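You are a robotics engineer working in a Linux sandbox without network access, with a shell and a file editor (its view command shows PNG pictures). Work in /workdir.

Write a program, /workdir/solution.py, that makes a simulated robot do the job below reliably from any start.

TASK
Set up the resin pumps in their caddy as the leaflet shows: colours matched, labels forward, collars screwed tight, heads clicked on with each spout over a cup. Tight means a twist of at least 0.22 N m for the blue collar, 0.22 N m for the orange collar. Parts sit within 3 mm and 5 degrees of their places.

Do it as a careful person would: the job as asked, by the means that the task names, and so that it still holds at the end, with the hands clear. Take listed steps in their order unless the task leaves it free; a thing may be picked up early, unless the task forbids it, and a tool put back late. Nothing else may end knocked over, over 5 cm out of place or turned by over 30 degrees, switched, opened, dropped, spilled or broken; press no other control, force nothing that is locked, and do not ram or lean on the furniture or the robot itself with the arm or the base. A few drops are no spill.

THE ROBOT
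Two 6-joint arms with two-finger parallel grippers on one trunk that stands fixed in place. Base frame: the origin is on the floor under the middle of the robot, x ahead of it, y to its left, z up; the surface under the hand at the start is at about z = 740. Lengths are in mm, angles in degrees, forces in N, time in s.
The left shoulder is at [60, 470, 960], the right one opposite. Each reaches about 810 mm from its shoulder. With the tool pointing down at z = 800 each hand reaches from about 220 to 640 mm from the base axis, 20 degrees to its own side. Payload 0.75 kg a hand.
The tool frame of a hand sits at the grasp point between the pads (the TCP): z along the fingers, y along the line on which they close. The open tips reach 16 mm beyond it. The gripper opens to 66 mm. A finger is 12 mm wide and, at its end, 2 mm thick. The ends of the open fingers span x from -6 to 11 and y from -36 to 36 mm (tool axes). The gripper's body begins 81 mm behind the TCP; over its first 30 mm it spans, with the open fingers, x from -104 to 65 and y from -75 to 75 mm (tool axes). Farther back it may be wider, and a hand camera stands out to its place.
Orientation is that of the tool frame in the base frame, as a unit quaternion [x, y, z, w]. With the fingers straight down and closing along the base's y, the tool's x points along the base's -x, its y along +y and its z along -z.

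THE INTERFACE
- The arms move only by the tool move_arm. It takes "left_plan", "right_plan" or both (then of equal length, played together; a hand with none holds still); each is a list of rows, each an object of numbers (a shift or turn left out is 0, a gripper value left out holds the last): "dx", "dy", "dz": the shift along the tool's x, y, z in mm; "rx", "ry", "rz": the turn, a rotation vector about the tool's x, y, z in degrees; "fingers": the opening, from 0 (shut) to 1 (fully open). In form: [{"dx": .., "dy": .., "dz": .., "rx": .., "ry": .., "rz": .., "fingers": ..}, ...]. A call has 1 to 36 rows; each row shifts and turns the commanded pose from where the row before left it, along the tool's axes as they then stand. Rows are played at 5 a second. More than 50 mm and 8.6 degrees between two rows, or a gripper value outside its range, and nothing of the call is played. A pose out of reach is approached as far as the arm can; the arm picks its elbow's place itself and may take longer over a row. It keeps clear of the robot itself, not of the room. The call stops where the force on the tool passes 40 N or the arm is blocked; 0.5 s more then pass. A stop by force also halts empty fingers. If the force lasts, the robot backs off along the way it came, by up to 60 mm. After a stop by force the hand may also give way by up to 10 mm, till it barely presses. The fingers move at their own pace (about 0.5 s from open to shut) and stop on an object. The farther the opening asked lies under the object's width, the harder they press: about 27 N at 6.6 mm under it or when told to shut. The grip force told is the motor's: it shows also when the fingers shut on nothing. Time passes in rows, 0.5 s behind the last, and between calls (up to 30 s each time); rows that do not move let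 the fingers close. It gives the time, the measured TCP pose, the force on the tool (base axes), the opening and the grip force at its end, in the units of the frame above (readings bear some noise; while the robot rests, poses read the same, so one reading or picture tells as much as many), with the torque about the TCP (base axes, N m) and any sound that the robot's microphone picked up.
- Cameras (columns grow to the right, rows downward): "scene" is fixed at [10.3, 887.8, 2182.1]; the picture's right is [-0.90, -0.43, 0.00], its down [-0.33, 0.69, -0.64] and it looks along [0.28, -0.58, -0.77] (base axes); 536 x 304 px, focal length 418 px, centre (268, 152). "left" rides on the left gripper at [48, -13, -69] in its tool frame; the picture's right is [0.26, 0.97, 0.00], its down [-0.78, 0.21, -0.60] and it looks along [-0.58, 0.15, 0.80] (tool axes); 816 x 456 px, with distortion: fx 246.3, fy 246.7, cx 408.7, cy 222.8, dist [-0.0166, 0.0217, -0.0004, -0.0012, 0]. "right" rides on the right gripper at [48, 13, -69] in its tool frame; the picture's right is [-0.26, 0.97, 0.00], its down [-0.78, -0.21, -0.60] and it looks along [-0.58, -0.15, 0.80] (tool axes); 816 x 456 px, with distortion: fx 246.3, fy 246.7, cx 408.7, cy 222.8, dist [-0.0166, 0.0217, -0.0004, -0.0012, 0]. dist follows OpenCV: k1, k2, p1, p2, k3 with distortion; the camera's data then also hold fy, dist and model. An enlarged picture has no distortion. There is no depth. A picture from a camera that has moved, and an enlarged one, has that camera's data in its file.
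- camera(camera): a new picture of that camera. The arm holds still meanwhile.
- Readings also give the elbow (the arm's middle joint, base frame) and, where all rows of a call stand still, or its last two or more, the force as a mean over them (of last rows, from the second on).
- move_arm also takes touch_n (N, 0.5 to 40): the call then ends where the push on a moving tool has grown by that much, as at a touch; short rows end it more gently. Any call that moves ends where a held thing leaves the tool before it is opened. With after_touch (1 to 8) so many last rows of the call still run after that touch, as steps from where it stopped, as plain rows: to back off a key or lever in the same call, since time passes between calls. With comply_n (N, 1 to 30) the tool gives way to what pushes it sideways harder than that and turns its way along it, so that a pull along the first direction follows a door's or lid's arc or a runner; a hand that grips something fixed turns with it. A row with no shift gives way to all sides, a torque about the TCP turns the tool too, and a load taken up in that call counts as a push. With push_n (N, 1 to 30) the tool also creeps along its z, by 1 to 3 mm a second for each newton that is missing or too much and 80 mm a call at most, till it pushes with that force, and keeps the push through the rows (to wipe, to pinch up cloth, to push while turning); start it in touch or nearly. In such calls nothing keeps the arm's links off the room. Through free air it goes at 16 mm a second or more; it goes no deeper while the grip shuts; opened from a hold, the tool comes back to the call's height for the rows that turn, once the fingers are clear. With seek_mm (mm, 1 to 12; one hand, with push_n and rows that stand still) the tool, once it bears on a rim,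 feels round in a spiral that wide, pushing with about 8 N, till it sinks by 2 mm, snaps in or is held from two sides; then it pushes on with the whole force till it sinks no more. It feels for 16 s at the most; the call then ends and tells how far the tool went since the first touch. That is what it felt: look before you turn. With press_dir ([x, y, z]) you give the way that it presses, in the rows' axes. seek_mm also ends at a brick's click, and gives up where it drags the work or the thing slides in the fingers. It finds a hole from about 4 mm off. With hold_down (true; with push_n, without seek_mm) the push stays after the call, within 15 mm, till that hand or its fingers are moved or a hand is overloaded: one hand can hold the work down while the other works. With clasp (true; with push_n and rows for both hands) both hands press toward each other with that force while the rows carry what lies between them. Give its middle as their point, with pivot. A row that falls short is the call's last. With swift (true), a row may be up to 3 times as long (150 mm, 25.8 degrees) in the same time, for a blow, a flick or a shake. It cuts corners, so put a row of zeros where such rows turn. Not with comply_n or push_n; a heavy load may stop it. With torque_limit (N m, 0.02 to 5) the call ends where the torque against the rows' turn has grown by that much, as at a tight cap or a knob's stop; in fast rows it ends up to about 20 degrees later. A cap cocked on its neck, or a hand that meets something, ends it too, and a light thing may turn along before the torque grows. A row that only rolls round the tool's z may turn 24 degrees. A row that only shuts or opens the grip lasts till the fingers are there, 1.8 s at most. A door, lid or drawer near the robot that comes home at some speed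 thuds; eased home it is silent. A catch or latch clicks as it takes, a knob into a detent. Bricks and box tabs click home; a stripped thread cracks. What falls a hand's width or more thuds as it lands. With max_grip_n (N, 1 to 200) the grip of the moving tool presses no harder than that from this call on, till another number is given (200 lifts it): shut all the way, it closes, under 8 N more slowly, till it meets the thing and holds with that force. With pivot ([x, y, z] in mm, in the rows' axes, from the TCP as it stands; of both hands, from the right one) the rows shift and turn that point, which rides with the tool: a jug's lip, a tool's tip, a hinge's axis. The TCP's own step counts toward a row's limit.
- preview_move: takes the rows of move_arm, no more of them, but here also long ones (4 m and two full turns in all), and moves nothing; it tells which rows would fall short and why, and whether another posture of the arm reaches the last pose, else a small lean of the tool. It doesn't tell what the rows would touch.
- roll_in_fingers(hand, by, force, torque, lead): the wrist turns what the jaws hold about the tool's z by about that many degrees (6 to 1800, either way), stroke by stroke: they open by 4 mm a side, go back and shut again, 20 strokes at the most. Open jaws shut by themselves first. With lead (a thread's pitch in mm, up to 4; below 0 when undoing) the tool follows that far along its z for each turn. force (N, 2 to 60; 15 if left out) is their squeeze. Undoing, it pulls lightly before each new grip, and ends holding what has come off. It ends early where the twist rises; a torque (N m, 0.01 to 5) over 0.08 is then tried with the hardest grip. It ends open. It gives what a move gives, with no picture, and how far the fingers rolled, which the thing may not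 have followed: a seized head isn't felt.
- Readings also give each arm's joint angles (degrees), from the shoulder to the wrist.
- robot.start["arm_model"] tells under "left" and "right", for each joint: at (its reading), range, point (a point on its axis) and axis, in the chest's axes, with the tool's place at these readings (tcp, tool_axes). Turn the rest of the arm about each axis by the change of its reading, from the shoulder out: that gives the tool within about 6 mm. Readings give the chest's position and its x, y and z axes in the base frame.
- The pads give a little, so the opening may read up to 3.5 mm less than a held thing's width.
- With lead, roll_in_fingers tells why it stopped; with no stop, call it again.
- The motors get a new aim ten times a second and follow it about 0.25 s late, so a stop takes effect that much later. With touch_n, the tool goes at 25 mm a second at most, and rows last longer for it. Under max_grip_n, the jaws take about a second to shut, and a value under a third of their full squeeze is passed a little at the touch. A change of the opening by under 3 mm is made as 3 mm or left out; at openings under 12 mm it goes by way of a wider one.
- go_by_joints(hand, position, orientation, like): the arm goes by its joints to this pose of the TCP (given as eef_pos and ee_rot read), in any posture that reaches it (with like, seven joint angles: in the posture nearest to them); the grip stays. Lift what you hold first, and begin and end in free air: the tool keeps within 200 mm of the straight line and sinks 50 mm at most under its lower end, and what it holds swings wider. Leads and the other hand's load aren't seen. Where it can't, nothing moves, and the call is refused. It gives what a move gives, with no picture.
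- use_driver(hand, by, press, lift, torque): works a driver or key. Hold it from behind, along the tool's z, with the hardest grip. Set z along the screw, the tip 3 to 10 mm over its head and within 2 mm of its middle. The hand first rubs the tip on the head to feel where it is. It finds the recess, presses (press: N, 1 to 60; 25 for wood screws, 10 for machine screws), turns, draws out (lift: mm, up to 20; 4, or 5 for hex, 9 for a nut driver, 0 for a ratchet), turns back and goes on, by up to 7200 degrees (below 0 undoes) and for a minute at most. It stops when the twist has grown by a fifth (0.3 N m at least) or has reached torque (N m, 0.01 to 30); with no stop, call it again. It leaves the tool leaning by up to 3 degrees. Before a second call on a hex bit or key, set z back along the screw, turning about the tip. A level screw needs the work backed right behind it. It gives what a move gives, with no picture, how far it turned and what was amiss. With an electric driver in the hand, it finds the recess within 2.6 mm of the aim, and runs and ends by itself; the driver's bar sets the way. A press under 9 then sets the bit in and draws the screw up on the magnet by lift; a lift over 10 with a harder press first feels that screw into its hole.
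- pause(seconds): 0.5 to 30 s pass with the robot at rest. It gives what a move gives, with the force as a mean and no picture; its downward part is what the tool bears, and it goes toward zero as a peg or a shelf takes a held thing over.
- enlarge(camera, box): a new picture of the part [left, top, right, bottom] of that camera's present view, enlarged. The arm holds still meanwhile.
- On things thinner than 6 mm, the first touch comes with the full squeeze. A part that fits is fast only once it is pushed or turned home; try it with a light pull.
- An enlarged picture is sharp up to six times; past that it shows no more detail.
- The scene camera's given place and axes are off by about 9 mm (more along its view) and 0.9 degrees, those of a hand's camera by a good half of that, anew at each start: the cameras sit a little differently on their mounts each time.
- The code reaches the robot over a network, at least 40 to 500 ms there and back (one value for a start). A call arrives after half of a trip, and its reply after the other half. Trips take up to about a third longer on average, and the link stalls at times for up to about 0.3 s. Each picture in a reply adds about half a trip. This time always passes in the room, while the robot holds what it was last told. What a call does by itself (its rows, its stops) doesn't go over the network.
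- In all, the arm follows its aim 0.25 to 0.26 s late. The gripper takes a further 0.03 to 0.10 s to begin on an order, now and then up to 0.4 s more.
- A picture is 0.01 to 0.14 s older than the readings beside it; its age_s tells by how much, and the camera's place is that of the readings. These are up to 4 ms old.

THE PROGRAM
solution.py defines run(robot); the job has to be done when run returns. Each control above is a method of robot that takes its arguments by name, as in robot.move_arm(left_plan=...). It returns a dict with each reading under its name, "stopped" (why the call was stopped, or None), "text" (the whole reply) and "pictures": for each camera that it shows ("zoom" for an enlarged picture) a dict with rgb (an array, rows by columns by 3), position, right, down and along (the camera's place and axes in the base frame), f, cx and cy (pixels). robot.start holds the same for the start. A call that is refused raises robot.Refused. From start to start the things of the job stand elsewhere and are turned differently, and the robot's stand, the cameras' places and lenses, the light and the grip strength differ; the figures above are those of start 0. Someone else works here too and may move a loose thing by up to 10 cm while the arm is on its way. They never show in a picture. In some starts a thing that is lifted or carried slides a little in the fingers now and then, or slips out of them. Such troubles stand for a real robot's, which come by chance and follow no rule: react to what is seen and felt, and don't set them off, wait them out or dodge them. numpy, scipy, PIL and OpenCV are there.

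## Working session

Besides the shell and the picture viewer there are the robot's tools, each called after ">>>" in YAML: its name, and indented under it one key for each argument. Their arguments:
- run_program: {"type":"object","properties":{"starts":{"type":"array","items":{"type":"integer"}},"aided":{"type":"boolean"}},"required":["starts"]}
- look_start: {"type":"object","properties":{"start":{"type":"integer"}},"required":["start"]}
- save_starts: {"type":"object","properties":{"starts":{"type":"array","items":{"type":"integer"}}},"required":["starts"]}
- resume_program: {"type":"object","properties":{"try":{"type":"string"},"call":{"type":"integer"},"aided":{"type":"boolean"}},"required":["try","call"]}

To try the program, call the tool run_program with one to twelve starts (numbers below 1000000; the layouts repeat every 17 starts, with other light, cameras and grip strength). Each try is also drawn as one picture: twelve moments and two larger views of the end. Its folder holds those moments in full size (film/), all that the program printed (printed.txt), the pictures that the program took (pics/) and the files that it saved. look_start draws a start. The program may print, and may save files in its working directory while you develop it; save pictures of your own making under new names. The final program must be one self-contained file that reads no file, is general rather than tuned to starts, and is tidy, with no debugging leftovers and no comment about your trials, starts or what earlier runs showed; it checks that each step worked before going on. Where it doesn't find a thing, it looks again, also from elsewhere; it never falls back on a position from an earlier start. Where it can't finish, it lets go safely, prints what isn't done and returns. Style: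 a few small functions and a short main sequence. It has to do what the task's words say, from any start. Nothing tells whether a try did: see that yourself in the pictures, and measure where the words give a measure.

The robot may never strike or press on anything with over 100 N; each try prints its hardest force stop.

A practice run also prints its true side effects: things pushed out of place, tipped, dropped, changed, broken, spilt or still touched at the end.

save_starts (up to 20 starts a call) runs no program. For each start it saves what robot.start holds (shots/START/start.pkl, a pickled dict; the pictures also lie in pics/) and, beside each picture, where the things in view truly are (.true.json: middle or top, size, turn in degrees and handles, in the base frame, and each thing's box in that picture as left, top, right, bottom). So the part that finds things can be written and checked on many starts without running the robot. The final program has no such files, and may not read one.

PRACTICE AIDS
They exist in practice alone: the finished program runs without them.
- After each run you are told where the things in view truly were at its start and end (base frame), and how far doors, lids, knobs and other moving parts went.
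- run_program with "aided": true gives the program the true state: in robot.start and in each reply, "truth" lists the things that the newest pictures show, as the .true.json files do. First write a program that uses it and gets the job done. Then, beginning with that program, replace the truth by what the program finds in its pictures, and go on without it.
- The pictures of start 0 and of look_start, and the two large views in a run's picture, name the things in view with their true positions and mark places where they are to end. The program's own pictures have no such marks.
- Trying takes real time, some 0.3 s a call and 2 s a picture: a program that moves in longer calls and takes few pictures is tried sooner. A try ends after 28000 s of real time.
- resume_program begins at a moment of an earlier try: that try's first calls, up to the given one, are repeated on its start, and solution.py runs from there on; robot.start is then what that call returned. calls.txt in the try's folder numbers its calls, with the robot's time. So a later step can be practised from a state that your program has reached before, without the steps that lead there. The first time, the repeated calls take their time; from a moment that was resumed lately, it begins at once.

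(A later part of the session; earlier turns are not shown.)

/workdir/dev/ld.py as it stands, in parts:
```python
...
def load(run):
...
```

```bash
cd /workdir && cat dev/hook.py dev/lg dev/ls_ dev/ed.py dev/mkres dev/off.py dev/w9.py dev/w7.py dev/w2.py; ls runs | tail -30
```

```text
# ======================= development hooks (not part of the final program)
import pickle, time, traceback, sys
np.set_printoptions(precision=1, suppress=True, linewidth=200)
DEV = dict(log=open("log.txt", "w"), n=0, truth={}, t0=time.time(), time=0, calls=0)
def log(*a):
    print(f"[{DEV['calls']} t{DEV['time']:.0f}]", *a, file=DEV["log"], flush=True)
def snapshot():
    out = []
    for f in world.frames:
        d = {k: v for k, v in f.__dict__.items() if k in ("local", "known", "colour", "kind", "errors", "readings", "to_joints", "leftover", "opening", "grey", "labels", "name", "width", "lead", "play", "fast")}
        d["parent"] = world.frames.index(f.parent) if getattr(f, "parent", None) else None
        d["held"] = world.frames.index(f.held) if getattr(f, "held", None) else None
        out.append(d)
    return dict(frames=out, P=world.covariance.astype(np.float64), truth=dict(DEV["truth"]))
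class Spy:
    def __init__(s, robot):
        s.robot, s.start, s.Refused = robot, robot.start, robot.Refused
        s.keep(robot.start)
    def keep(s, r):
        ts = r.get("truth") or []
        for name in {t["name"] for t in ts}:
            new = [t for t in ts if t["name"] == name]
            if name == "dosing cup" and len(new) == 1:
                old = DEV["truth"].get(name, [])
                new += sorted(old, key=lambda t: -norm(np.subtract(t["centre"], new[0]["centre"])))[:len(old) > 1 or (len(old) == 1 and norm(np.subtract(old[0]["centre"], new[0]["centre"])) > 30)]
            DEV["truth"][name] = new
    def __getattr__(s, name):
        def call(**k):
            r = getattr(s.robot, name)(**k)
            DEV["calls"] += 1; DEV["time"] = r.get("time", DEV["time"]); s.keep(r); DEV["reply"] = r
            DEV.setdefault("all", []).append((name, k, {a: b for a, b in r.items() if a not in ("pictures", "truth")}))
            if name != "enlarge":
                h = k.get("hand") or ("left" if "left_plan" in k else "right")
                extra = " | ".join(l for l in r["text"].split("\n") if not l.startswith(("time", "left_", "right_", "chest", "picture", "scene", "Picture")) and "joints allow" not in l and "stops so far" not in l)[:700]
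                log("   ", name, h, len(k.get(h + "_plan", ())), {a: b for a, b in k.items() if "plan" not in a}, r[h + "_eef_pos"], "F", r[h + "_force"], "w", r[h + "_gripper_width"], f"Tz {world.arms[h == 'right'].pose()[:3, 2] @ r[h + '_ft_torque']:.2f} q6 {r[h + '_joint angles'][6]}" * (DEV.get("tz", 0)), extra)
            return r
        return call
_photograph = photograph
def photograph(arm, points):
    p = _photograph(arm, points); DEV["n"] += 1; p.n = DEV["n"]
    d = DEV["reply"]["pictures"]["zoom"]
    pickle.dump(dict(snapshot(), jpg=cv2.imencode(".jpg", np.ascontiguousarray(d["rgb"][..., ::-1]), [cv2.IMWRITE_JPEG_QUALITY, 96, cv2.IMWRITE_JPEG_SAMPLING_FACTOR, cv2.IMWRITE_JPEG_SAMPLING_FACTOR_444])[1], f=p.f, centre=p.centre, arm=arm.name, call=DEV["calls"]), open(f"p{p.n:03d}.pkl", "wb"))
    log("PIC", p.n, arm.name, "f", round(p.f))
    return p
TRUE_NAME = {"caddy": "pump caddy", "rack": "pump board", "board": "bottle board", "leaflet": "leaflet", "cup": "dosing cup", "blue cup": "dosing cup", "orange cup": "dosing cup", "blue bottle": "square resin bottle", "orange bottle": "square hardener bottle", "blue head": "blue pump head", "orange head": "orange pump head"}
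def truth_error(thing, T=None):
    T = thing.pose() if T is None else T
    names = ["square resin bottle", "square hardener bottle"] if str(thing) == "bottle" else [TRUE_NAME.get(str(thing), str(thing))]
    ts = [t for n in names for t in DEV["truth"].get(n, [])]
    if not ts: return ""
    m = carry(T, thing.centre)[0]; t = min(ts, key=lambda t: norm(m - t["centre"]))
    return f"err {m - t['centre']} tilt {angle_between(T[:3, 2], UP):.0f}/{t['tilt']} yaw {yaw_of(T):.0f}/{t['yaw']:.0f}"
_fine = fine_step
def fine_step(arm, point, move, *a, **k):
    if not k: log("      fine", np.array(move), f"z {carry(arm.pose(), point)[0, 2]:.1f}")
    return _fine(arm, point, move, *a, **k)
_fuse = World.fuse
def fuse(self, residual, noise):
    fit = getattr(residual, "__self__", None)
    if fit is None: return _fuse(self, residual, noise)
    s = fit.surprise(); _fuse(self, residual, noise)
    if fit.thing.kind != "hand": log("  fused", fit.thing, f"q {fit.quality:.2f} seen {fit.seen:.2f} chi {s:.0f}", truth_error(fit.thing))
World.fuse = fuse
def traced(name):
    f = globals()[name]
    def g(*a, **k):
        show = lambda v: getattr(v, "name", None) or (str(v) if isinstance(v, (Thing, str, int, float)) else "")
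        t = time.process_time()
        if name in MARK: pickle.dump(snapshot(), open(f"s{DEV['calls']:03d}.pkl", "wb"))
        if name != "settle": log(">>", name, *[show(v) for v in a])
        try: r = f(*a, **k)
        except Trouble as e:
            log("!!", name, e); raise
        if name == "plan_transfer": log("<< plan", round(r[0], 1), r[1].arm.name, describe(r[1].grips, r[2]), r[3] and describe(r[1].grips, r[3]), r[4].pose()[:3, 3], f"cpu {time.process_time() - t:.1f}")
        elif name in ("ease_down", "settle", "refit"): log("<<", name, r if r is None else round(r, 1))
        return r
    globals()[name] = g
def describe(g, k):
    T = g.poses[k]; return f"w{g.widths[k[1]]} h{k[0] * 15} lean{angle_between(T[:3, 2], -UP) * (1 if T[2, 0] < 0 else -1):.0f} at{T[:3, 3]}"
MARK = ("bring_caddy", "install", "tighten", "click_on", "aim_spout")
for name in MARK + ("plan_transfer", "pick_up", "hand_over", "set_down", "locate", "let_go", "settle", "recover", "ease_down", "wiggle", "call_watcher", "refit", "drag_caddy", "scan"):
    if name in globals(): traced(name)
def resume(robot, path):
    """world as it was at a mark of an earlier try"""
    robot.start["pictures"] = dict(robot.start.get("pictures") or {})
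    for n in ("left", "right"):
        if n not in robot.start["pictures"]: robot.start["pictures"][n] = dict(rgb=np.zeros((456, 816, 3), np.uint8), f=246.3, cx=408.7, cy=222.8)
    furnish(robot); d = pickle.loads(path)
    for f, v in zip(world.frames, d["frames"]):
        v = dict(v); p, h = v.pop("parent"), v.pop("held"); f.__dict__.update(v)
        if isinstance(f, Arm): f.held = world.frames[h] if h else None; f.true_pose = None; f.hand.shape(hand_pieces(f.side, f.opening))
        else: f.parent = world.frames[p] if p is not None else None
    world.covariance = d["P"].copy(); world.one("rack").shape(rack_pieces()); DEV["truth"].update(d["truth"])
    for arm in world.arms:
        if arm.name + "_joint angles" in robot.start: arm.note(robot.start)
_run = run
def run(robot):
    try: _run(Spy(robot))
    except Exception:
        log(traceback.format_exc()); print(traceback.format_exc()[-900:])
    pickle.dump(snapshot(), open("end.pkl", "wb")); pickle.dump((DEV.get("all"), {a: b for a, b in robot.start.items() if a != "pictures"}), open("calls.pkl", "wb"))
    log("real", round(time.time() - DEV["t0"]), "cpu", round(time.process_time()))
#!/bin/bash
# lg run from to : compact log
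awk -v a=${2:-0} -v b=${3:-99999} '{n=substr($1,2)+0} n>=a && n<=b' /workdir/runs/$1/log.txt | grep -v 'settle\|>> ease\|>> refit' | sed -e 's/ t[0-9]*\]/]/; s/move_arm //; s/  */ /g; s/\[ /[/g; s/ {} / /; s/ err / /; s/fused //' | cut -c1-${W:-170}
#!/bin/bash
# ls_ run [from] [to] : outline of a log
awk -v a=${2:-0} -v b=${3:-99999} '{n=substr($1,2)+0} n>=a && n<=b' /workdir/runs/$1/log.txt | grep -E 'Error|>> (install|tighten|hand_over|wiggle|recover|drag|scan|click|aim)|<< (plan|ease|refit)|!! (install|tighten|bring|click|aim)|SITS|real|sound|heard|click' | sed -e 's/ t[0-9]*\]/]/; s/  */ /g; s/\[ /[/g; s/>> //; s/<< //; s/ cpu .*//; s/ease_down/ease/' | cut -c1-${W:-150} | awk '{k=$2; if (k=="scan" && last=="scan") next; last=k; if (k=="install"||k=="tighten"||k=="!!") printf "\n"; printf "%s ", $0}'; echo
import sys
def sub(f, a, b, n=1):
    p=f'/workdir/src/{f}.py' if '/' not in f else f
    s=open(p).read()
    assert s.count(a)>=1, ('missing', f, a[:60])
    assert n!=1 or s.count(a)==1, ('many', f, a[:60])
    open(p,'w').write(s.replace(a,b))
def between(f, a, b, new):
    """replace from start of a up to (not including) b; b=None: to the end"""
    p=f'/workdir/src/{f}.py'; s=open(p).read(); i=s.index(a); j=s.index(b,i+1) if b else len(s)
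    open(p,'w').write(s[:i]+new+s[j:])
#!/bin/bash
# mkres RUN CALL|pNNN main.py : dev build that resumes from the mark at that call (or the state at a picture)
cd /workdir; python3 - "$@" <<'P'
import sys,base64,zlib,pickle
run,call,main=sys.argv[1:4]
d=pickle.load(open(f'runs/{run}/'+(call if call[0]=='p' else f's{int(call):03d}')+'.pkl','rb'));d.pop('jpg',0)
b=base64.b64encode(zlib.compress(pickle.dumps(d))).decode()
open('/tmp/res_main.py','w').write(f'\nimport base64, zlib\nSTATE = zlib.decompress(base64.b64decode("{b}"))\n'+open(main).read())
P
./build.sh dev /tmp/res_main.py
"""offline access to the program: from off import *"""
import glob,pickle,os,sys,time
for f in sorted(glob.glob('/workdir/src/*.py')): exec(compile(open(f).read(),f,'exec'))
sys.path.insert(0,'/workdir/dev')
from mont import mont
np.set_printoptions(precision=1,suppress=True,linewidth=200)
class Fake:
    Refused=KeyError
    def __init__(s,n=0): s.start=pickle.load(open(f'/workdir/shots/{n}/start.pkl','rb'))
furnish(Fake())
def restore(d):
    for f,v in zip(world.frames,d['frames']):
        v=dict(v);p,h=v.pop('parent'),v.pop('held');f.__dict__.update(v)
        if isinstance(f,Arm): f.held=world.frames[h] if h else None;f.true_pose=None
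        else: f.parent=world.frames[p] if p is not None else None
    world.covariance=d['P'].copy()
def pic(run,n,state=True):
    d=pickle.load(open(glob.glob(f'/workdir/runs/{run}')[0]+f'/p{n:03d}.pkl','rb'))
    arm=[a for a in world.arms if a.name==d['arm']][0]
    if state: restore(d)
    else:
        for a in world.arms:
            v=[f for f in d['frames'] if f.get('name')==a.name][0];a.let_wander(norm(v['readings']-a.readings))
            for k in('readings','to_joints','leftover','opening','grey'): setattr(a,k,v[k])
            a.true_pose=None
    for a in world.arms: a.hand.shape(hand_pieces(a.side,a.opening))
    im=cv2.imdecode(d['jpg'],1);p=Picture(arm,logarithms(im[...,::-1])-arm.grey,d['f'],d['centre']);p.im=im;p.truth=d['truth'];p.n=n;return p
def draw(p,items=None,im=None,col=(0,255,0)):
    im=p.im.copy() if im is None else im
    for t,T in items or posed(world.solids()):
        for u in visible_outline(p,t,T,posed(world.solids(t)))[1]: cv2.circle(im,(int(u[0]),int(u[1])),1,col,-1)
    cv2.putText(im,str(p.n),(5,25),0,.9,(0,0,255),2);return im
from off import *
run,n,c0,c1=sys.argv[1],*map(int,sys.argv[2:5])
p=pic(run,n);world.one('rack').shape(rack_pieces())
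print([(str(t),t.middle().round().tolist()) for t in world.all('cup','bottle')])
calls,_=pickle.load(open(f'/workdir/runs/{run}/calls.pkl','rb'))
arm=[a for a in world.arms if a.name+'_plan' in calls[c0-1][1]][0]
room=Room(arm);load=load_points(arm.held,arm.held and arm.held.local)
T=arm.forward(arm.readings+arm.lead);q=arm.readings;e=arm.joints()-arm.readings
for c in range(c0,c1+1):
    for i,r in enumerate(calls[c-1][1][arm.name+'_plan']):
        T=T@twist([r.get(k,0) for k in ("dx","dy","dz","rx","ry","rz")])
        qs=np.array([arm.inverse(T,b) for b in (1,-1)]);q=qs[np.abs(qs-q).max(1).argmin()]
        low=carry(arm.forward(q+e),load)[:,2].min() if load is not None else 0
        if i%2==0: print(c,i,T[:3,3],q,'clear',room.clearance(q+e,arm.opening,load).round(),'low',round(low))
    print('end',calls[c-1][2][arm.name+'_eef_pos'],calls[c-1][2][arm.name+'_joint angles'],calls[c-1][2]['time']-calls[c-2][2]['time'])
from off import *
run,call,kind,colour=sys.argv[1:5]
d=pickle.load(open(f'/workdir/runs/{run}/s{int(call):03d}.pkl','rb'));restore(d);world.one('rack').shape(rack_pieces())
for a in world.arms: a.hand.shape(hand_pieces(a.side,a.opening))
t=world.one(kind,colour) if kind not in('bottle','cup') else world.all(kind)[int(colour)]
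print(t.pose()[:3,3],t.pose()[:3,2], 'in rack',carry(inv(world.one('rack').pose()),t.middle()),'rack',world.one('rack').pose()[:3,3],yaw_of(world.one('rack').pose()))
for arm in world.arms:
    o=Options(arm,t,t.pose(),LIFT[t.kind]); n=np.isfinite(o.costs).sum(); r=list(o.ranked())
    print(arm.name,'reachable',n,'clear',len(r))
    for g in r[:8]:
        T=t.pose()@o.grips.poses[g]; print('  ',round(o.costs[g],1),g,'tool z',T[:3,2].round(2),'gap',o.room.clearance(o.q[1][g],opening_for(o.grips.widths[g[1]])).round(1),o.q[1][g])
    o=Options(arm,t,t.pose(),LIFT[t.kind]); rows=[]
    for g in zip(*np.nonzero(np.isfinite(o.costs))):
        op=opening_for(o.grips.widths[g[1]]);gaps=o.room.clearance(o.q[:,g[0],g[1]],op)
        L=arm.links(o.q[1][g]);b=hand_balls(arm.side,round(op));P=carry(L[-1],b[:,:3]);each=o.room.gaps(P[:,None],b[:,3:]);k=each.argmin()
        rows.append((gaps.min(),gaps,g,(t.pose()@o.grips.poses[g])[:3,2].round(2),b[k],P[k],o.costs[g]))
    for r in sorted(rows,key=lambda r:-r[0])[:12]: print(r[1],tuple(map(int,r[2])),*r[3:])
from off import *
run=sys.argv[1];ims=[]
for n in map(int,sys.argv[2:]):
    p=pic(run,n);ims.append(draw(p))
mont(ims,'/workdir/v/a.png',3,600)
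012_start28
012_start32
013_start1
013_start11
013_start2
014_start3
014_start4
015_start4
016_start0
016_start11
016_start2
017_start0
017_start11
017_start2
017_start7
018_start11
019_start11
020_start11
021_start11
022_start11
023_start11
024_start11
025_start0
025_start1
025_start2
025_start3
025_start4
025_start5
025_start6
025_start8
```

```bash
cd /workdir/dev && W=330 ./lg 025_start5 122 134; python3 - <<'E'
import pickle
calls,_=pickle.load(open('/workdir/runs/025_start5/calls.pkl','rb'))
for c in range(126,133):
    n,k,r=calls[c-1]
    print(c,n,{a:(len(b) if 'plan' in a else b) for a,b in k.items()},r.get('left_joint angles'),r.get('right_joint angles'),r.get('time'))
print(calls[129][2]['text'])
E
```

```text
[122] left 33 [443.8, 285.4, 891.2] F [1.4, 0.4, 2.2] w 47.0 
[123] PIC 46 left f 618
[123] orange bottle q 0.91 seen 0.94 chi 4 [-2.4 -1.8 -0.1] tilt 0/0 yaw 63/-117
[124] left 5 [451.8, 270.6, 881.4] F [-5.3, 2.8, 3.0] w 47.0 
[125] PIC 47 left f 568
[125] orange bottle q 0.88 seen 0.89 chi 1 [-2.3 -1.8 -0.1] tilt 0/0 yaw 63/-117
[126] left 5 [464.4, 254.8, 868.9] F [-5.7, 2.0, 3.2] w 47.0 
[127] left 2 {'max_grip_n': 200} [464.3, 254.3, 868.4] F [-6.5, 3.3, 4.6] w 27.2 
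[128] left 8 [461.3, 255.0, 906.5] F [-0.5, 0.9, -10.0] w 27.2 
[129] PIC 48 left f 468
[129] orange bottle q 0.93 seen 0.69 chi 1 [-2.1 -2.1 -0.2] tilt 1/1 yaw 63/-117
[129] >> set_down left 
[130] left 36 [482.5, 86.1, 879.8] F [-9.4, 8.5, -2.4] w 26.4 
[131] left 20 [296.1, -108.5, 916.8] F [-8.5, 11.6, -3.1] w 26.4 
[131] >> call_watcher left 
[132] right 15 [317.1, -178.4, 832.8] F [-5.4, -4.3, 3.3] w 65.6 
[133] PIC 49 left f 470
[133] orange bottle q 0.98 seen 0.79 chi 0 [-4.6 -0.6 -0.5] tilt 23/23 yaw 10/-170
[133] << refit 1
[134] PIC 50 right f 297
[134] orange bottle q 0.84 seen 0.70 chi 2 [-4.5 -0.3 -0.2] tilt 23/23 yaw 10/-170
[134] caddy q 0.95 seen 0.15 chi 5 [-3.9 -0.2 0. ] tilt 0/0 yaw 178/179
[134] caddy q 0.87 seen 0.67 chi 2 [-3.6 -0.2 0. ] tilt 0/0 yaw 178/179
[134] !! set_down the left arm cannot go straight there
[134] !! install the left arm cannot go straight there
[134] 
[134] >> recover
126 move_arm {'left_plan': 5} [12.4, 20.0, 0.0, 127.7, -67.6, -41.8, -151.6] [-2.4, -28.5, 0.0, 128.8, -1.0, 77.6, -6.5] 254.6
127 move_arm {'left_plan': 2, 'max_grip_n': 200} [12.5, 20.1, 0.0, 127.7, -67.6, -41.9, -151.8] [-2.4, -28.6, 0.0, 128.8, -1.0, 77.6, -6.5] 255.8
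128 move_arm {'left_plan': 8} [12.6, 13.1, 0.0, 127.2, -77.0, -38.9, -139.7] [-2.5, -28.6, 0.0, 128.8, -1.0, 77.6, -6.5] 258.1
129 enlarge {'camera': 'left', 'box': [181, 143, 606, 381]} None None None
130 move_arm {'left_plan': 36} [39.3, 30.9, 0.0, 85.8, 14.8, 34.8, 2.4] [-2.5, -28.6, 0.0, 128.8, -1.0, 77.6, -6.5] 266.2
131 move_arm {'left_plan': 20} [53.4, 46.4, 0.0, 62.9, 62.6, 61.3, 76.8] [-2.5, -28.6, 0.0, 128.8, -1.0, 77.6, -6.5] 270.8
132 move_arm {'right_plan': 15} [53.5, 46.5, 0.0, 62.7, 62.5, 61.4, 76.9] [27.5, 22.2, 0.0, 121.0, 62.2, 52.3, -113.2] 274.4
time: 266.2
left_eef_pos: [482.5, 86.1, 879.8]
left_ee_rot: [0.224, 0.938, -0.178, 0.194]
left_force: [-9.4, 8.5, -2.4]
left_ft_torque: [0.11, -0.16, -0.07]
left_gripper_width: 26.4
left_finger_force: 27.0
left_joint angles: [39.3, 30.9, 0.0, 85.8, 14.8, 34.8, 2.4]
left_elbow: [219.1, 339.9, 1187.0]
right_eef_pos: [271.4, -482.3, 999.0]
right_ee_rot: [-0.037, 0.999, -0.01, 0.019]
right_force: [0.5, 0.5, 0.1]
right_ft_torque: [0.01, 0.01, -0.05]
right_gripper_width: 65.6
right_finger_force: 0.1
right_joint angles: [-2.5, -28.6, 0.0, 128.8, -1.0, 77.6, -6.5]
right_elbow: [-31.0, -466.1, 1252.0]
left joints allow a turn about the tool's z of: [180.0, -170.0]
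chest position: [-0.0, -0.2, 959.9]
chest axes: [[1.0, 0.0, -0.0001], [0.0, 1.0, 0.0], [0.0001, 0.0, 1.0]]
stops so far: 1
```

```bash
cd /workdir/runs && grep -h -i -E "reach|posture" 025_start*/log.txt | cut -c1-420 | head -40
```

```text
[105 t224]     move_arm left 19 {} [530.5, 213.7, 910.9] F [1.1, 0.6, 1.0] w 47.2  left hand out of reach, approached as far as the arm can: row 9 (row 9: the arm can't take that pose from this posture; short by 27.0 mm and 8.0 degrees)
[569 t1116]     move_arm right 21 {} [471.0, -220.0, 988.3] F [6.2, 3.4, -2.1] w 35.1  right hand out of reach, approached as far as the arm can: row 9 (row 9: the arm can't take that pose from this posture; short by 17.0 mm and 5.0 degrees)
[209 t390]     move_arm left 23 {} [636.8, 62.8, 881.0] F [6.6, -9.6, -12.1] w 55.8  left hand out of reach, approached as far as the arm can: row 7 (row 7: the arm can't take that pose from this posture; short by 15.0 mm and 4.0 degrees)
```

```bash
cd /workdir/dev && sed -i "s/,calls\[c-1\]\[2\]\['time'\]-calls\[c-2\]\[2\]\['time'\])/)/" w9.py && python3 w9.py 025_start5 48 130 131; python3 w2.py 025_start5 44 46 48 49 50 51
```

```text
[('orange bottle', [464.0, 253.0, 849.0]), ('cup', [457.0, 142.0, 767.0]), ('bottle', [662.0, 179.0, 768.0]), ('cup', [560.0, 90.0, 768.0])]
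130 0 [472.  250.5 906.6] [-13.6  14.2 125.7  74.2 -37.2 135.3] clear 36.0 low 784
130 2 [492.5 244.2 912.8] [-15.4  15.3 123.1  68.2 -33.8 126.1] clear 40.0 low 791
130 4 [510.6 238.  918.3] [-17.   16.4 120.5  62.4 -30.5 117.2] clear 36.0 low 799
130 6 [526.2 231.7 923. ] [-18.7  17.5 117.9  56.6 -27.2 108.3] clear 40.0 low 811
130 8 [539.4 225.  926.7] [-20.4  18.6 115.4  50.9 -24.   99.6] clear 40.0 low 825
130 10 [550.4 217.9 929.4] [-22.   19.7 112.9  45.2 -20.7  91. ] clear 40.0 low 841
130 12 [559.1 210.  931.1] [-23.6  20.8 110.5  39.7 -17.6  82.5] clear 40.0 low 859
130 14 [565.8 201.3 931.8] [-25.2  21.8 108.   34.1 -14.4  74. ] clear 40.0 low 872
130 16 [570.3 191.5 931.6] [-26.8  22.9 105.6  28.6 -11.3  65.6] clear 40.0 low 881
130 18 [565.4 205.7 909. ] [-27.3  23.3 104.7  26.7  -1.8  62.7] clear 40.0 low 856
130 20 [551.9 231.4 882.2] [-27.5  23.4 104.5  26.1  10.1  61.8] clear 40.0 low 823
130 22 [548.8 216.5 880.2] [-29.1  24.4 102.   20.6  13.2  53.4] clear 40.0 low 831
130 24 [543.8 200.  878. ] [-30.7  25.5  99.6  15.1  16.4  44.9] clear 40.0 low 837
130 26 [536.8 181.8 876. ] [-32.3  26.6  97.1   9.5  19.5  36.4] clear 40.0 low 840
130 28 [527.8 162.  874.3] [-33.9  27.6  94.7   3.9  22.7  27.9] clear 40.0 low 837
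130 30 [516.8 140.7 873.3] [-35.5  28.7  92.2  -1.7  25.9  19.3] clear 40.0 low 835
130 32 [503.8 117.9 873.3] [-37.2  29.8  89.7  -7.4  29.1  10.6] clear 40.0 low 833
130 34 [488.8  94.  874.5] [-38.8  30.9  87.1 -13.1  32.4   1.9] clear 40.0 low 829
end [482.5, 86.1, 879.8] [39.3, 30.9, 0.0, 85.8, 14.8, 34.8, 2.4]
131 0 [471.8  69.  877.3] [-40.5  32.   84.6 -18.9  35.7  -7. ] clear 40.0 low 822
131 2 [452.8  43.4 881.9] [-42.2  33.1  82.  -24.7  39.  -15.9] clear 40.0 low 814
131 4 [431.9  17.5 888.7] [-43.9  34.3  79.4 -30.6  42.3 -24.9] clear 40.0 low 808
131 6 [409.3  -8.2 897.8] [-45.6  35.4  76.8 -36.6  45.7 -34. ] clear 40.0 low 804
131 8 [385.  -33.3 909.4] [-47.3  36.6  74.1 -42.6  49.1 -43.2] clear 33.0 low 804
131 10 [359.3 -57.3 923.7] [-49.1  37.7  71.4 -48.7  52.6 -52.5] clear 29.0 low 809
131 12 [332.4 -79.5 940.6] [-50.9  38.9  68.7 -54.9  56.1 -62. ] clear 40.0 low 821
131 14 [304.8 -99.5 960.1] [-52.7  40.1  65.9 -61.1  59.6 -71.5] clear 40.0 low 838
131 16 [ 290.8 -111.6  947.7] [-53.7  43.6  63.6 -64.6  61.6 -76.8] clear 40.0 low 828
131 18 [ 291.9 -113.1  919.9] [-53.7  46.8  62.6 -64.6  61.6 -76.8] clear 21.0 low 800
end [296.1, -108.5, 916.8] [53.4, 46.4, 0.0, 62.9, 62.6, 61.3, 76.8]
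```

View /workdir/v/a.png

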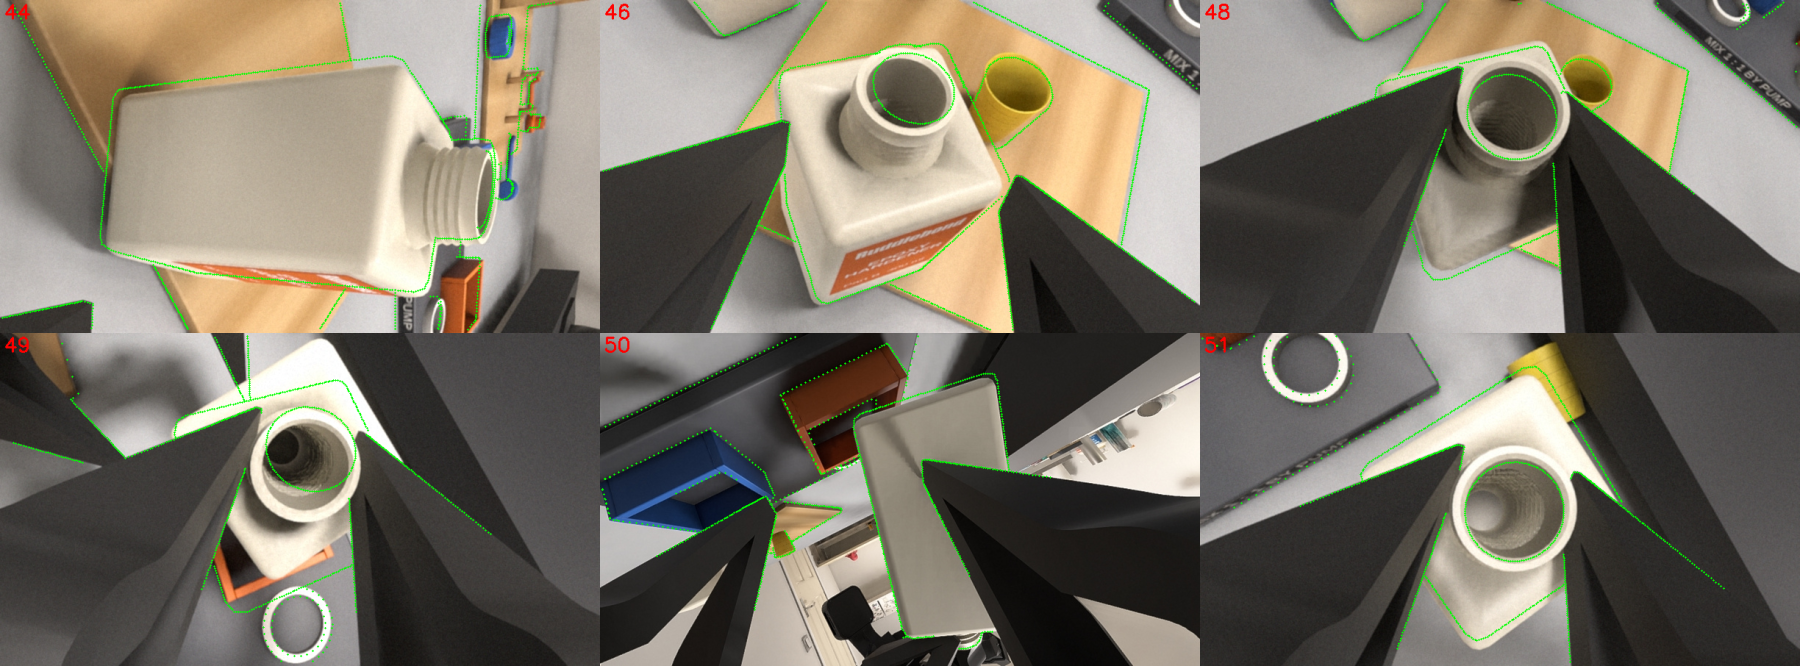

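```bash
cd /workdir/dev && grep real ../runs/025_start*/log.txt; ./ls_ 025_start8; ./ls_ 025_start1
```

```text
../runs/025_start0/log.txt:[633 t1313] real 722 cpu 58
../runs/025_start1/log.txt:[711 t1351] real 751 cpu 70
../runs/025_start2/log.txt:[93 t167] real 119 cpu 25
../runs/025_start3/log.txt:[728 t1419] real 802 cpu 64
../runs/025_start4/log.txt:[105 t183] real 121 cpu 25
../runs/025_start5/log.txt:[425 t819] real 481 cpu 58
../runs/025_start6/log.txt:[511 t997] real 497 cpu 98
../runs/025_start8/log.txt:[569 t928] real 515 cpu 58
[4] scan right 15 [52] refit 1 [59] refit 0 [65] drag_caddy caddy [85] drag_caddy caddy [99] drag_caddy caddy 
[99] install bottle [110] plan 3.5 left w27.4 h180 lean-70 at[-4.7 0. 120.7] None [250. 120. 740.] [119] refit 1 [133] ease 0.9 [137] refit 0 [147] SITS orange bottle [249. -19.2 0.1 -171.8] [147] plan 2.6 left w27.4 h255 lean-30 at[-1.3 -4.8 127.7] None [285.2 -121.4 756. ] [167] wiggle left  [170] ease 32.7 [178] wiggle left  [181] ease 35.4 [189] wiggle left  [193] ease 30.9 
[194] !! install the orange bottle does not go into its place [194] recover [198] refit 1 [209] ease -2.3 
[211] install orange bottle [213] SITS orange bottle [177.9 -18.8 0.9 -82.3] [213] plan 1.9 left w27.4 h300 lean-50 at[1.9 -3.3 122.2] None [285.8 -120. 756. ] [243] wiggle left  [253] ease 0.1 [259] SITS orange bottle [1.2 -0.7 0.5 0.1] 
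[259] install bottle [270] plan 4.0 left w27.4 h135 lean-70 at[0. 0. 119.] None [250. 120. 740.] [292] ease -2.4 [304] SITS blue bottle [266.8 -17.4 0.1 157.9] [304] plan 2.0 right w27.4 h30 lean-50 at[3.3 1.9 122.2] None [394.5 -106. 756. ] [343] ease 0.0 [348] SITS blue bottle [0.5 -0.3 0.4 -0.9] 
[348] install blue pump blue [350] SITS blue pump [355.3 -13.2 0.5 0. ] [350] plan 0.6 right w8.0 h345 lean-50 at[0. 0. 27.] None [394.3 -106.2 883.7] [361] refit 0 
[361] !! install the blue pump does not show in the fingers [361] recover [365] refit 0 [366] move_arm right 2 {} [588.7, -404.3, 1048.5] F [12.7, -2.7, 1.0] w 23.6 heard: thud 
[367] install blue pump blue [370] refit 0 [373] refit 0 [376] refit 0 [377] scan right 15 
[440] !! install cannot find the blue pump [440] recover 
[440] install blue pump blue [440] scan right 15 
[504] !! install cannot find the blue pump [504] recover 
[504] install blue pump blue [504] scan right 15 
[568] !! install cannot find the blue pump [568] recover [569] real 515 
[4] scan right 15 [109] refit 1 [113] drag_caddy caddy [131] drag_caddy caddy 
[131] install bottle [138] SITS orange bottle [346.7 -7.9 0.2 -143.9] [138] plan 3.1 left w56.0 h270 lean-30 at[0. 0. 80.] None [291.1 -116.1 756. ] [175] ease -0.3 [181] SITS orange bottle [0.6 -0.9 0.3 -0.1] 
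[181] install bottle [184] SITS blue bottle [333. 10. 89.9 168.5] [184] plan 10.9 left w56.0 h0 lean140 at[-6.4 0. 47.3] w27.4 h15 lean-70 at[0. 0. 119.] [402.3 -116.3 756. ] [194] hand_over left 27.4 [235] ease -0.2 [240] SITS blue bottle [0.8 -0.2 0.3 -0.2] 
[240] install blue pump blue [242] SITS blue pump [332.5 -11.4 0.7 -0. ] [242] plan 0.6 right w8.0 h0 lean-50 at[0. 0. 27.] None [402.2 -115.7 883.8] [272] ease 0.8 [277] SITS blue pump [1.9 -1.4 0. 0. ] 
[277] install orange pump orange [279] SITS orange pump [338.6 -10.2 0.5 0. ] [279] plan 0.6 right w8.0 h15 lean-50 at[0. 0. 27.] None [291.7 -117.5 883.1] [313] ease 0.9 [318] SITS orange pump [1.8 -0.8 0.5 0. ] 
[318] install blue collar blue [320] SITS blue collar [309.2 -129.9 0.3 0. ] [320] plan 5.6 right w35.7 h0 lean20 at[-3.4 0. 19.4] None [401.2 -113.1 878.5] [346] wiggle right  [349] ease 3.0 [354] SITS blue collar [1.9 1.4 0.3 0. ] 
[354] tighten blue collar [402] SITS screwed True 2.083851111021728 0.15208679559400332 
[402] install orange collar orange [404] SITS orange collar [224.6 -129.5 0.2 0. ] [404] plan 2.8 right w35.7 h135 lean-40 at[-2.3 2.3 13.8] None [291.5 -115.4 878.5] [434] wiggle right  [437] ease 3.5 [442] SITS orange collar [1.6 0.7 0.5 -0. ] 
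[442] tighten orange collar [483] SITS screwed True 1.7650202499621184 0.4016828843080863 
[483] install blue head blue [485] SITS blue head [279.6 -160.1 14.8 103.7] [485] plan 0.6 right w26.0 h165 lean-30 at[0. 0. 19.] None [401.3 -113.4 906.6] [515] ease 1.5 [520] SITS blue head [2. 1.2 1.2 -1. ] [520] aim_spout blue head [524] SITS spout -1.056984229771789 [524] click_on blue head [534] ease 3.6 [535] move_arm right 9 {} [411.2, -109.0, 948.6] F [-0.8, -0.6, 22.4] w 11.9 heard: snap [537] aim_spout blue head [541] SITS spout -1.3633356242828825 
[541] install orange head orange [543] SITS orange head [403.5 -141.5 178.9 -107.5] [543] plan 8.5 right w17.0 h75 lean140 at[-1.7 -6.2 -3.7] w26.0 h345 lean-40 at[6.2 -1.7 26.7] [291.8 -116.2 906.9] [553] hand_over right 26.0 [584] wiggle left  [595] ease 2.2 [601] SITS orange head [1.1 3.7 6.1 -0.9] [601] aim_spout orange head [605] SITS spout -0.3953533119639624 [605] click_on orange head [617] ease 2.5 
[624] !! click_on the orange head does not click [624] recover 
[624] install orange head orange [626] SITS orange head [0.9 3.4 5.7 -0.7] [626] aim_spout orange head [630] SITS spout -0.6751815079766127 [630] click_on orange head [643] ease 2.8 
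[650] !! click_on the orange head does not click [650] recover 
[650] install orange head orange [652] SITS orange head [1. 2.3 6.3 -0.9] [652] aim_spout orange head [656] SITS spout -0.6528554857127068 [656] click_on orange head [669] ease 3.4 [670] move_arm right 7 {} [298.6, -101.6, 949.2] F [0.0, 1.6, 30.6] w 12.1 heard: snap [672] aim_spout orange head [676] SITS spout -0.9670155556706906 
[676] install blue cup blue [679] SITS blue cup [150.4 -4.2 81.9 0. ] [679] plan 4.0 left w35.0 h0 lean60 at[-4.3 0. 33.5] None [400.3 -54.2 756. ] [707] ease 0.1 
[711] !! install the right camera cannot get a view [711] recover 
[711] install blue cup blue 
[711] !! install the right camera cannot get a view [711] recover 
[711] install blue cup blue 
[711] !! install the right camera cannot get a view [711] recover 
[711] install blue cup blue 
[711] !! install the right camera cannot get a view [711] recover [711] real 751 
```

```bash
cd /workdir/dev && W=150 ./lg 025_start8 154 172; W=150 ./lg 025_start8 355 366; grep -E "^\[(157|159|161|162|163|164|165|171|172|173) .*PIC" ../runs/025_start8/log.txt
```

```text
[154] left 7 [277.8, 127.3, 904.3] F [0.1, -1.5, -7.8] w 26.4 
[155] PIC 58 left f 577
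[155] orange bottle q 0.81 seen 0.74 chi 0 [0.5 -0.6 -2.9] tilt 1/1 yaw 15/16
[155] >> set_down left 
[156] left 32 [288.6, -115.4, 929.4] F [-5.8, 14.2, -4.8] w 26.4 
[156] >> call_watcher left 
[157] right 17 [338.3, -171.1, 824.9] F [-5.3, -2.5, 3.7] w 65.5 
[158] PIC 59 left f 577
[158] orange bottle q 0.96 seen 0.73 chi 0 [-0.2 0.2 -2.3] tilt 1/1 yaw -172/-172
[159] PIC 60 right f 314
[159] orange bottle q 0.85 seen 0.66 chi 2 [-0.1 -0.2 -1.3] tilt 1/1 yaw -172/-172
[159] caddy q 0.97 seen 0.20 chi 1 [0.3 -0.8 0. ] tilt 0/0 yaw -173/-173
[159] caddy q 0.80 seen 0.51 chi 7 [0.4 -0.8 0. ] tilt 0/0 yaw -173/-173
[160] PIC 61 left f 577
[160] orange bottle q 0.96 seen 0.73 chi 0 [-0.3 -0.4 -0.8] tilt 1/1 yaw -172/-172
[161] PIC 62 right f 314
[161] orange bottle q 0.85 seen 0.66 chi 3 [-0.2 -0.4 -0.6] tilt 1/1 yaw -172/-172
[161] caddy q 0.98 seen 0.20 chi 2 [0.5 -0.9 0. ] tilt 0/0 yaw -173/-173
[161] caddy q 0.82 seen 0.50 chi 3 [0.5 -0.7 -0. ] tilt 0/0 yaw -173/-173
[162] left 4 [286.0, -111.9, 910.0] F [8.5, -16.0, -5.2] w 26.4 
[163] left 4 [285.7, -113.5, 915.2] F [4.5, -6.9, -6.7] w 26.4 
[164] PIC 63 left f 577
[164] orange bottle q 0.97 seen 0.73 chi 0 [0.1 -0. -0.7] tilt 1/0 yaw -173/-173
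[165] PIC 64 right f 342
[165] orange bottle q 0.91 seen 0.69 chi 3 [0.2 -0.2 -0.2] tilt 0/0 yaw -173/-173
[165] caddy q 0.99 seen 0.18 chi 5 [0.7 -0.8 -0. ] tilt 0/0 yaw -173/-173
[165] caddy q 0.83 seen 0.43 chi 4 [0.7 -0.7 -0. ] tilt 0/0 yaw -173/-173
[165] fine [1.2 -0.4 -3. ] z 789.7
[166] left 3 [286.2, -114.6, 916.6] F [-4.0, 10.1, -4.2] w 26.4 
[166] fine [-0. 0. -3.] z 790.6
[167] left 3 [286.4, -115.0, 916.2] F [-4.4, 11.0, -3.3] w 26.4 
[167] >> wiggle left 
[168] left 24 [285.7, -117.1, 915.5] F [0.5, 0.6, -2.8] w 26.4 
[168] fine [0. 0. -3.] z 789.5
[169] left 3 [286.0, -117.5, 915.6] F [-0.3, 1.1, -2.2] w 26.4 
[170] left 4 [287.3, -117.9, 914.6] F [1.4, -2.1, -3.8] w 26.4 
[170] << ease_down 32.7
[171] left 3 [285.9, -116.5, 913.8] F [-0.3, 1.6, -4.3] w 26.4 
[172] PIC 65 left f 577
[172] orange bottle q 0.97 seen 0.73 chi 0 [-0.4 -0.5 -1.3] tilt 1/1 yaw -173/-173
[355] PIC 115 right f 1040
[355] blue pump q 0.97 seen 0.62 chi 1 [1.6 -1.9 -2.5] tilt 0/0 yaw -91/-91
[356] right 5 [589.5, -404.2, 900.1] F [-3.6, 0.6, 2.1] w 27.9 
[356] fine [0.8 -0.7 1.1] z 895.3
[357] right 3 [589.9, -403.5, 898.9] F [-5.7, 0.3, 1.5] w 27.9 
[357] fine [0.5 -1.3 2.1] z 894.1
[358] right 3 [591.7, -403.7, 899.3] F [1.8, -0.7, 0.9] w 27.9 
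[359] right 2 {'max_grip_n': 200} [592.9, -401.0, 901.3] F [3.3, -1.4, 3.4] w 3.6 
[360] right 18 [589.8, -401.3, 1037.7] F [1.4, -1.3, -4.3] w 3.4 
[361] PIC 116 right f 1040
[361] << refit 0
[361] !! pick_up the blue pump does not show in the fingers
[361] !! install the blue pump does not show in the fingers
[361] 
[361] >> recover
[362] right 12 [589.0, -401.4, 1170.5] F [-13.8, 3.2, -8.2] w 3.4 
[362] >> set_down right 
[363] right 7 [589.4, -404.2, 1048.8] F [13.5, -2.0, 1.5] w 3.4 
[363] >> call_watcher right 
[364] left 21 [481.0, -148.7, 952.7] F [-9.5, 9.6, 3.0] w 65.9 
[365] PIC 117 right f 1021
[365] << refit 0
[365] !! set_down the blue pump does not show in the fingers
[365] >> let_go right 23.6
[366] right 2 [588.7, -404.3, 1048.5] F [12.7, -2.7, 1.0] w 23.6 heard: thud
[159 t293] PIC 60 right f 314
[161 t293] PIC 62 right f 314
[164 t297] PIC 63 left f 577
[165 t297] PIC 64 right f 342
[172 t309] PIC 65 left f 577
[173 t309] PIC 66 right f 339
```

```bash
cd /workdir/dev && W=150 ./lg 025_start8 172 181 | grep -v caddy; python3 w2.py 025_start8 63 64 66 115 116 117
```

```text
[172] PIC 65 left f 577
[172] orange bottle q 0.97 seen 0.73 chi 0 [-0.4 -0.5 -1.3] tilt 1/1 yaw -173/-173
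[173] PIC 66 right f 339
[173] orange bottle q 0.91 seen 0.69 chi 4 [-0.5 -0.6 -0.8] tilt 1/1 yaw -173/-173
[174] left 4 [286.2, -113.9, 918.2] F [0.8, -1.2, -8.4] w 26.4 
[175] PIC 67 left f 577
[175] orange bottle q 0.97 seen 0.73 chi 0 [0.1 -0.5 -0.7] tilt 0/0 yaw -173/-173
[176] PIC 68 right f 334
[176] orange bottle q 0.80 seen 0.68 chi 2 [0.3 -0.4 -0.7] tilt 0/0 yaw -173/-173
[176] fine [0.4 -0. -3. ] z 792.2
[177] left 3 [286.7, -115.0, 919.1] F [-0.2, -0.3, -2.1] w 26.4 
[177] fine [-0. 0. -3.] z 793.1
[178] left 3 [287.1, -116.0, 919.1] F [0.6, -3.2, -1.4] w 26.4 
[178] >> wiggle left 
[179] left 23 [287.3, -116.0, 917.9] F [-0.5, 3.3, -2.6] w 26.4 
[179] fine [-0. 0. -3.] z 791.9
[180] left 3 [287.4, -116.1, 917.7] F [-2.4, 3.3, -1.6] w 26.4 
[181] left 4 [287.7, -115.7, 917.4] F [-0.6, 1.0, -3.3] w 26.4 
[181] << ease_down 35.4
```

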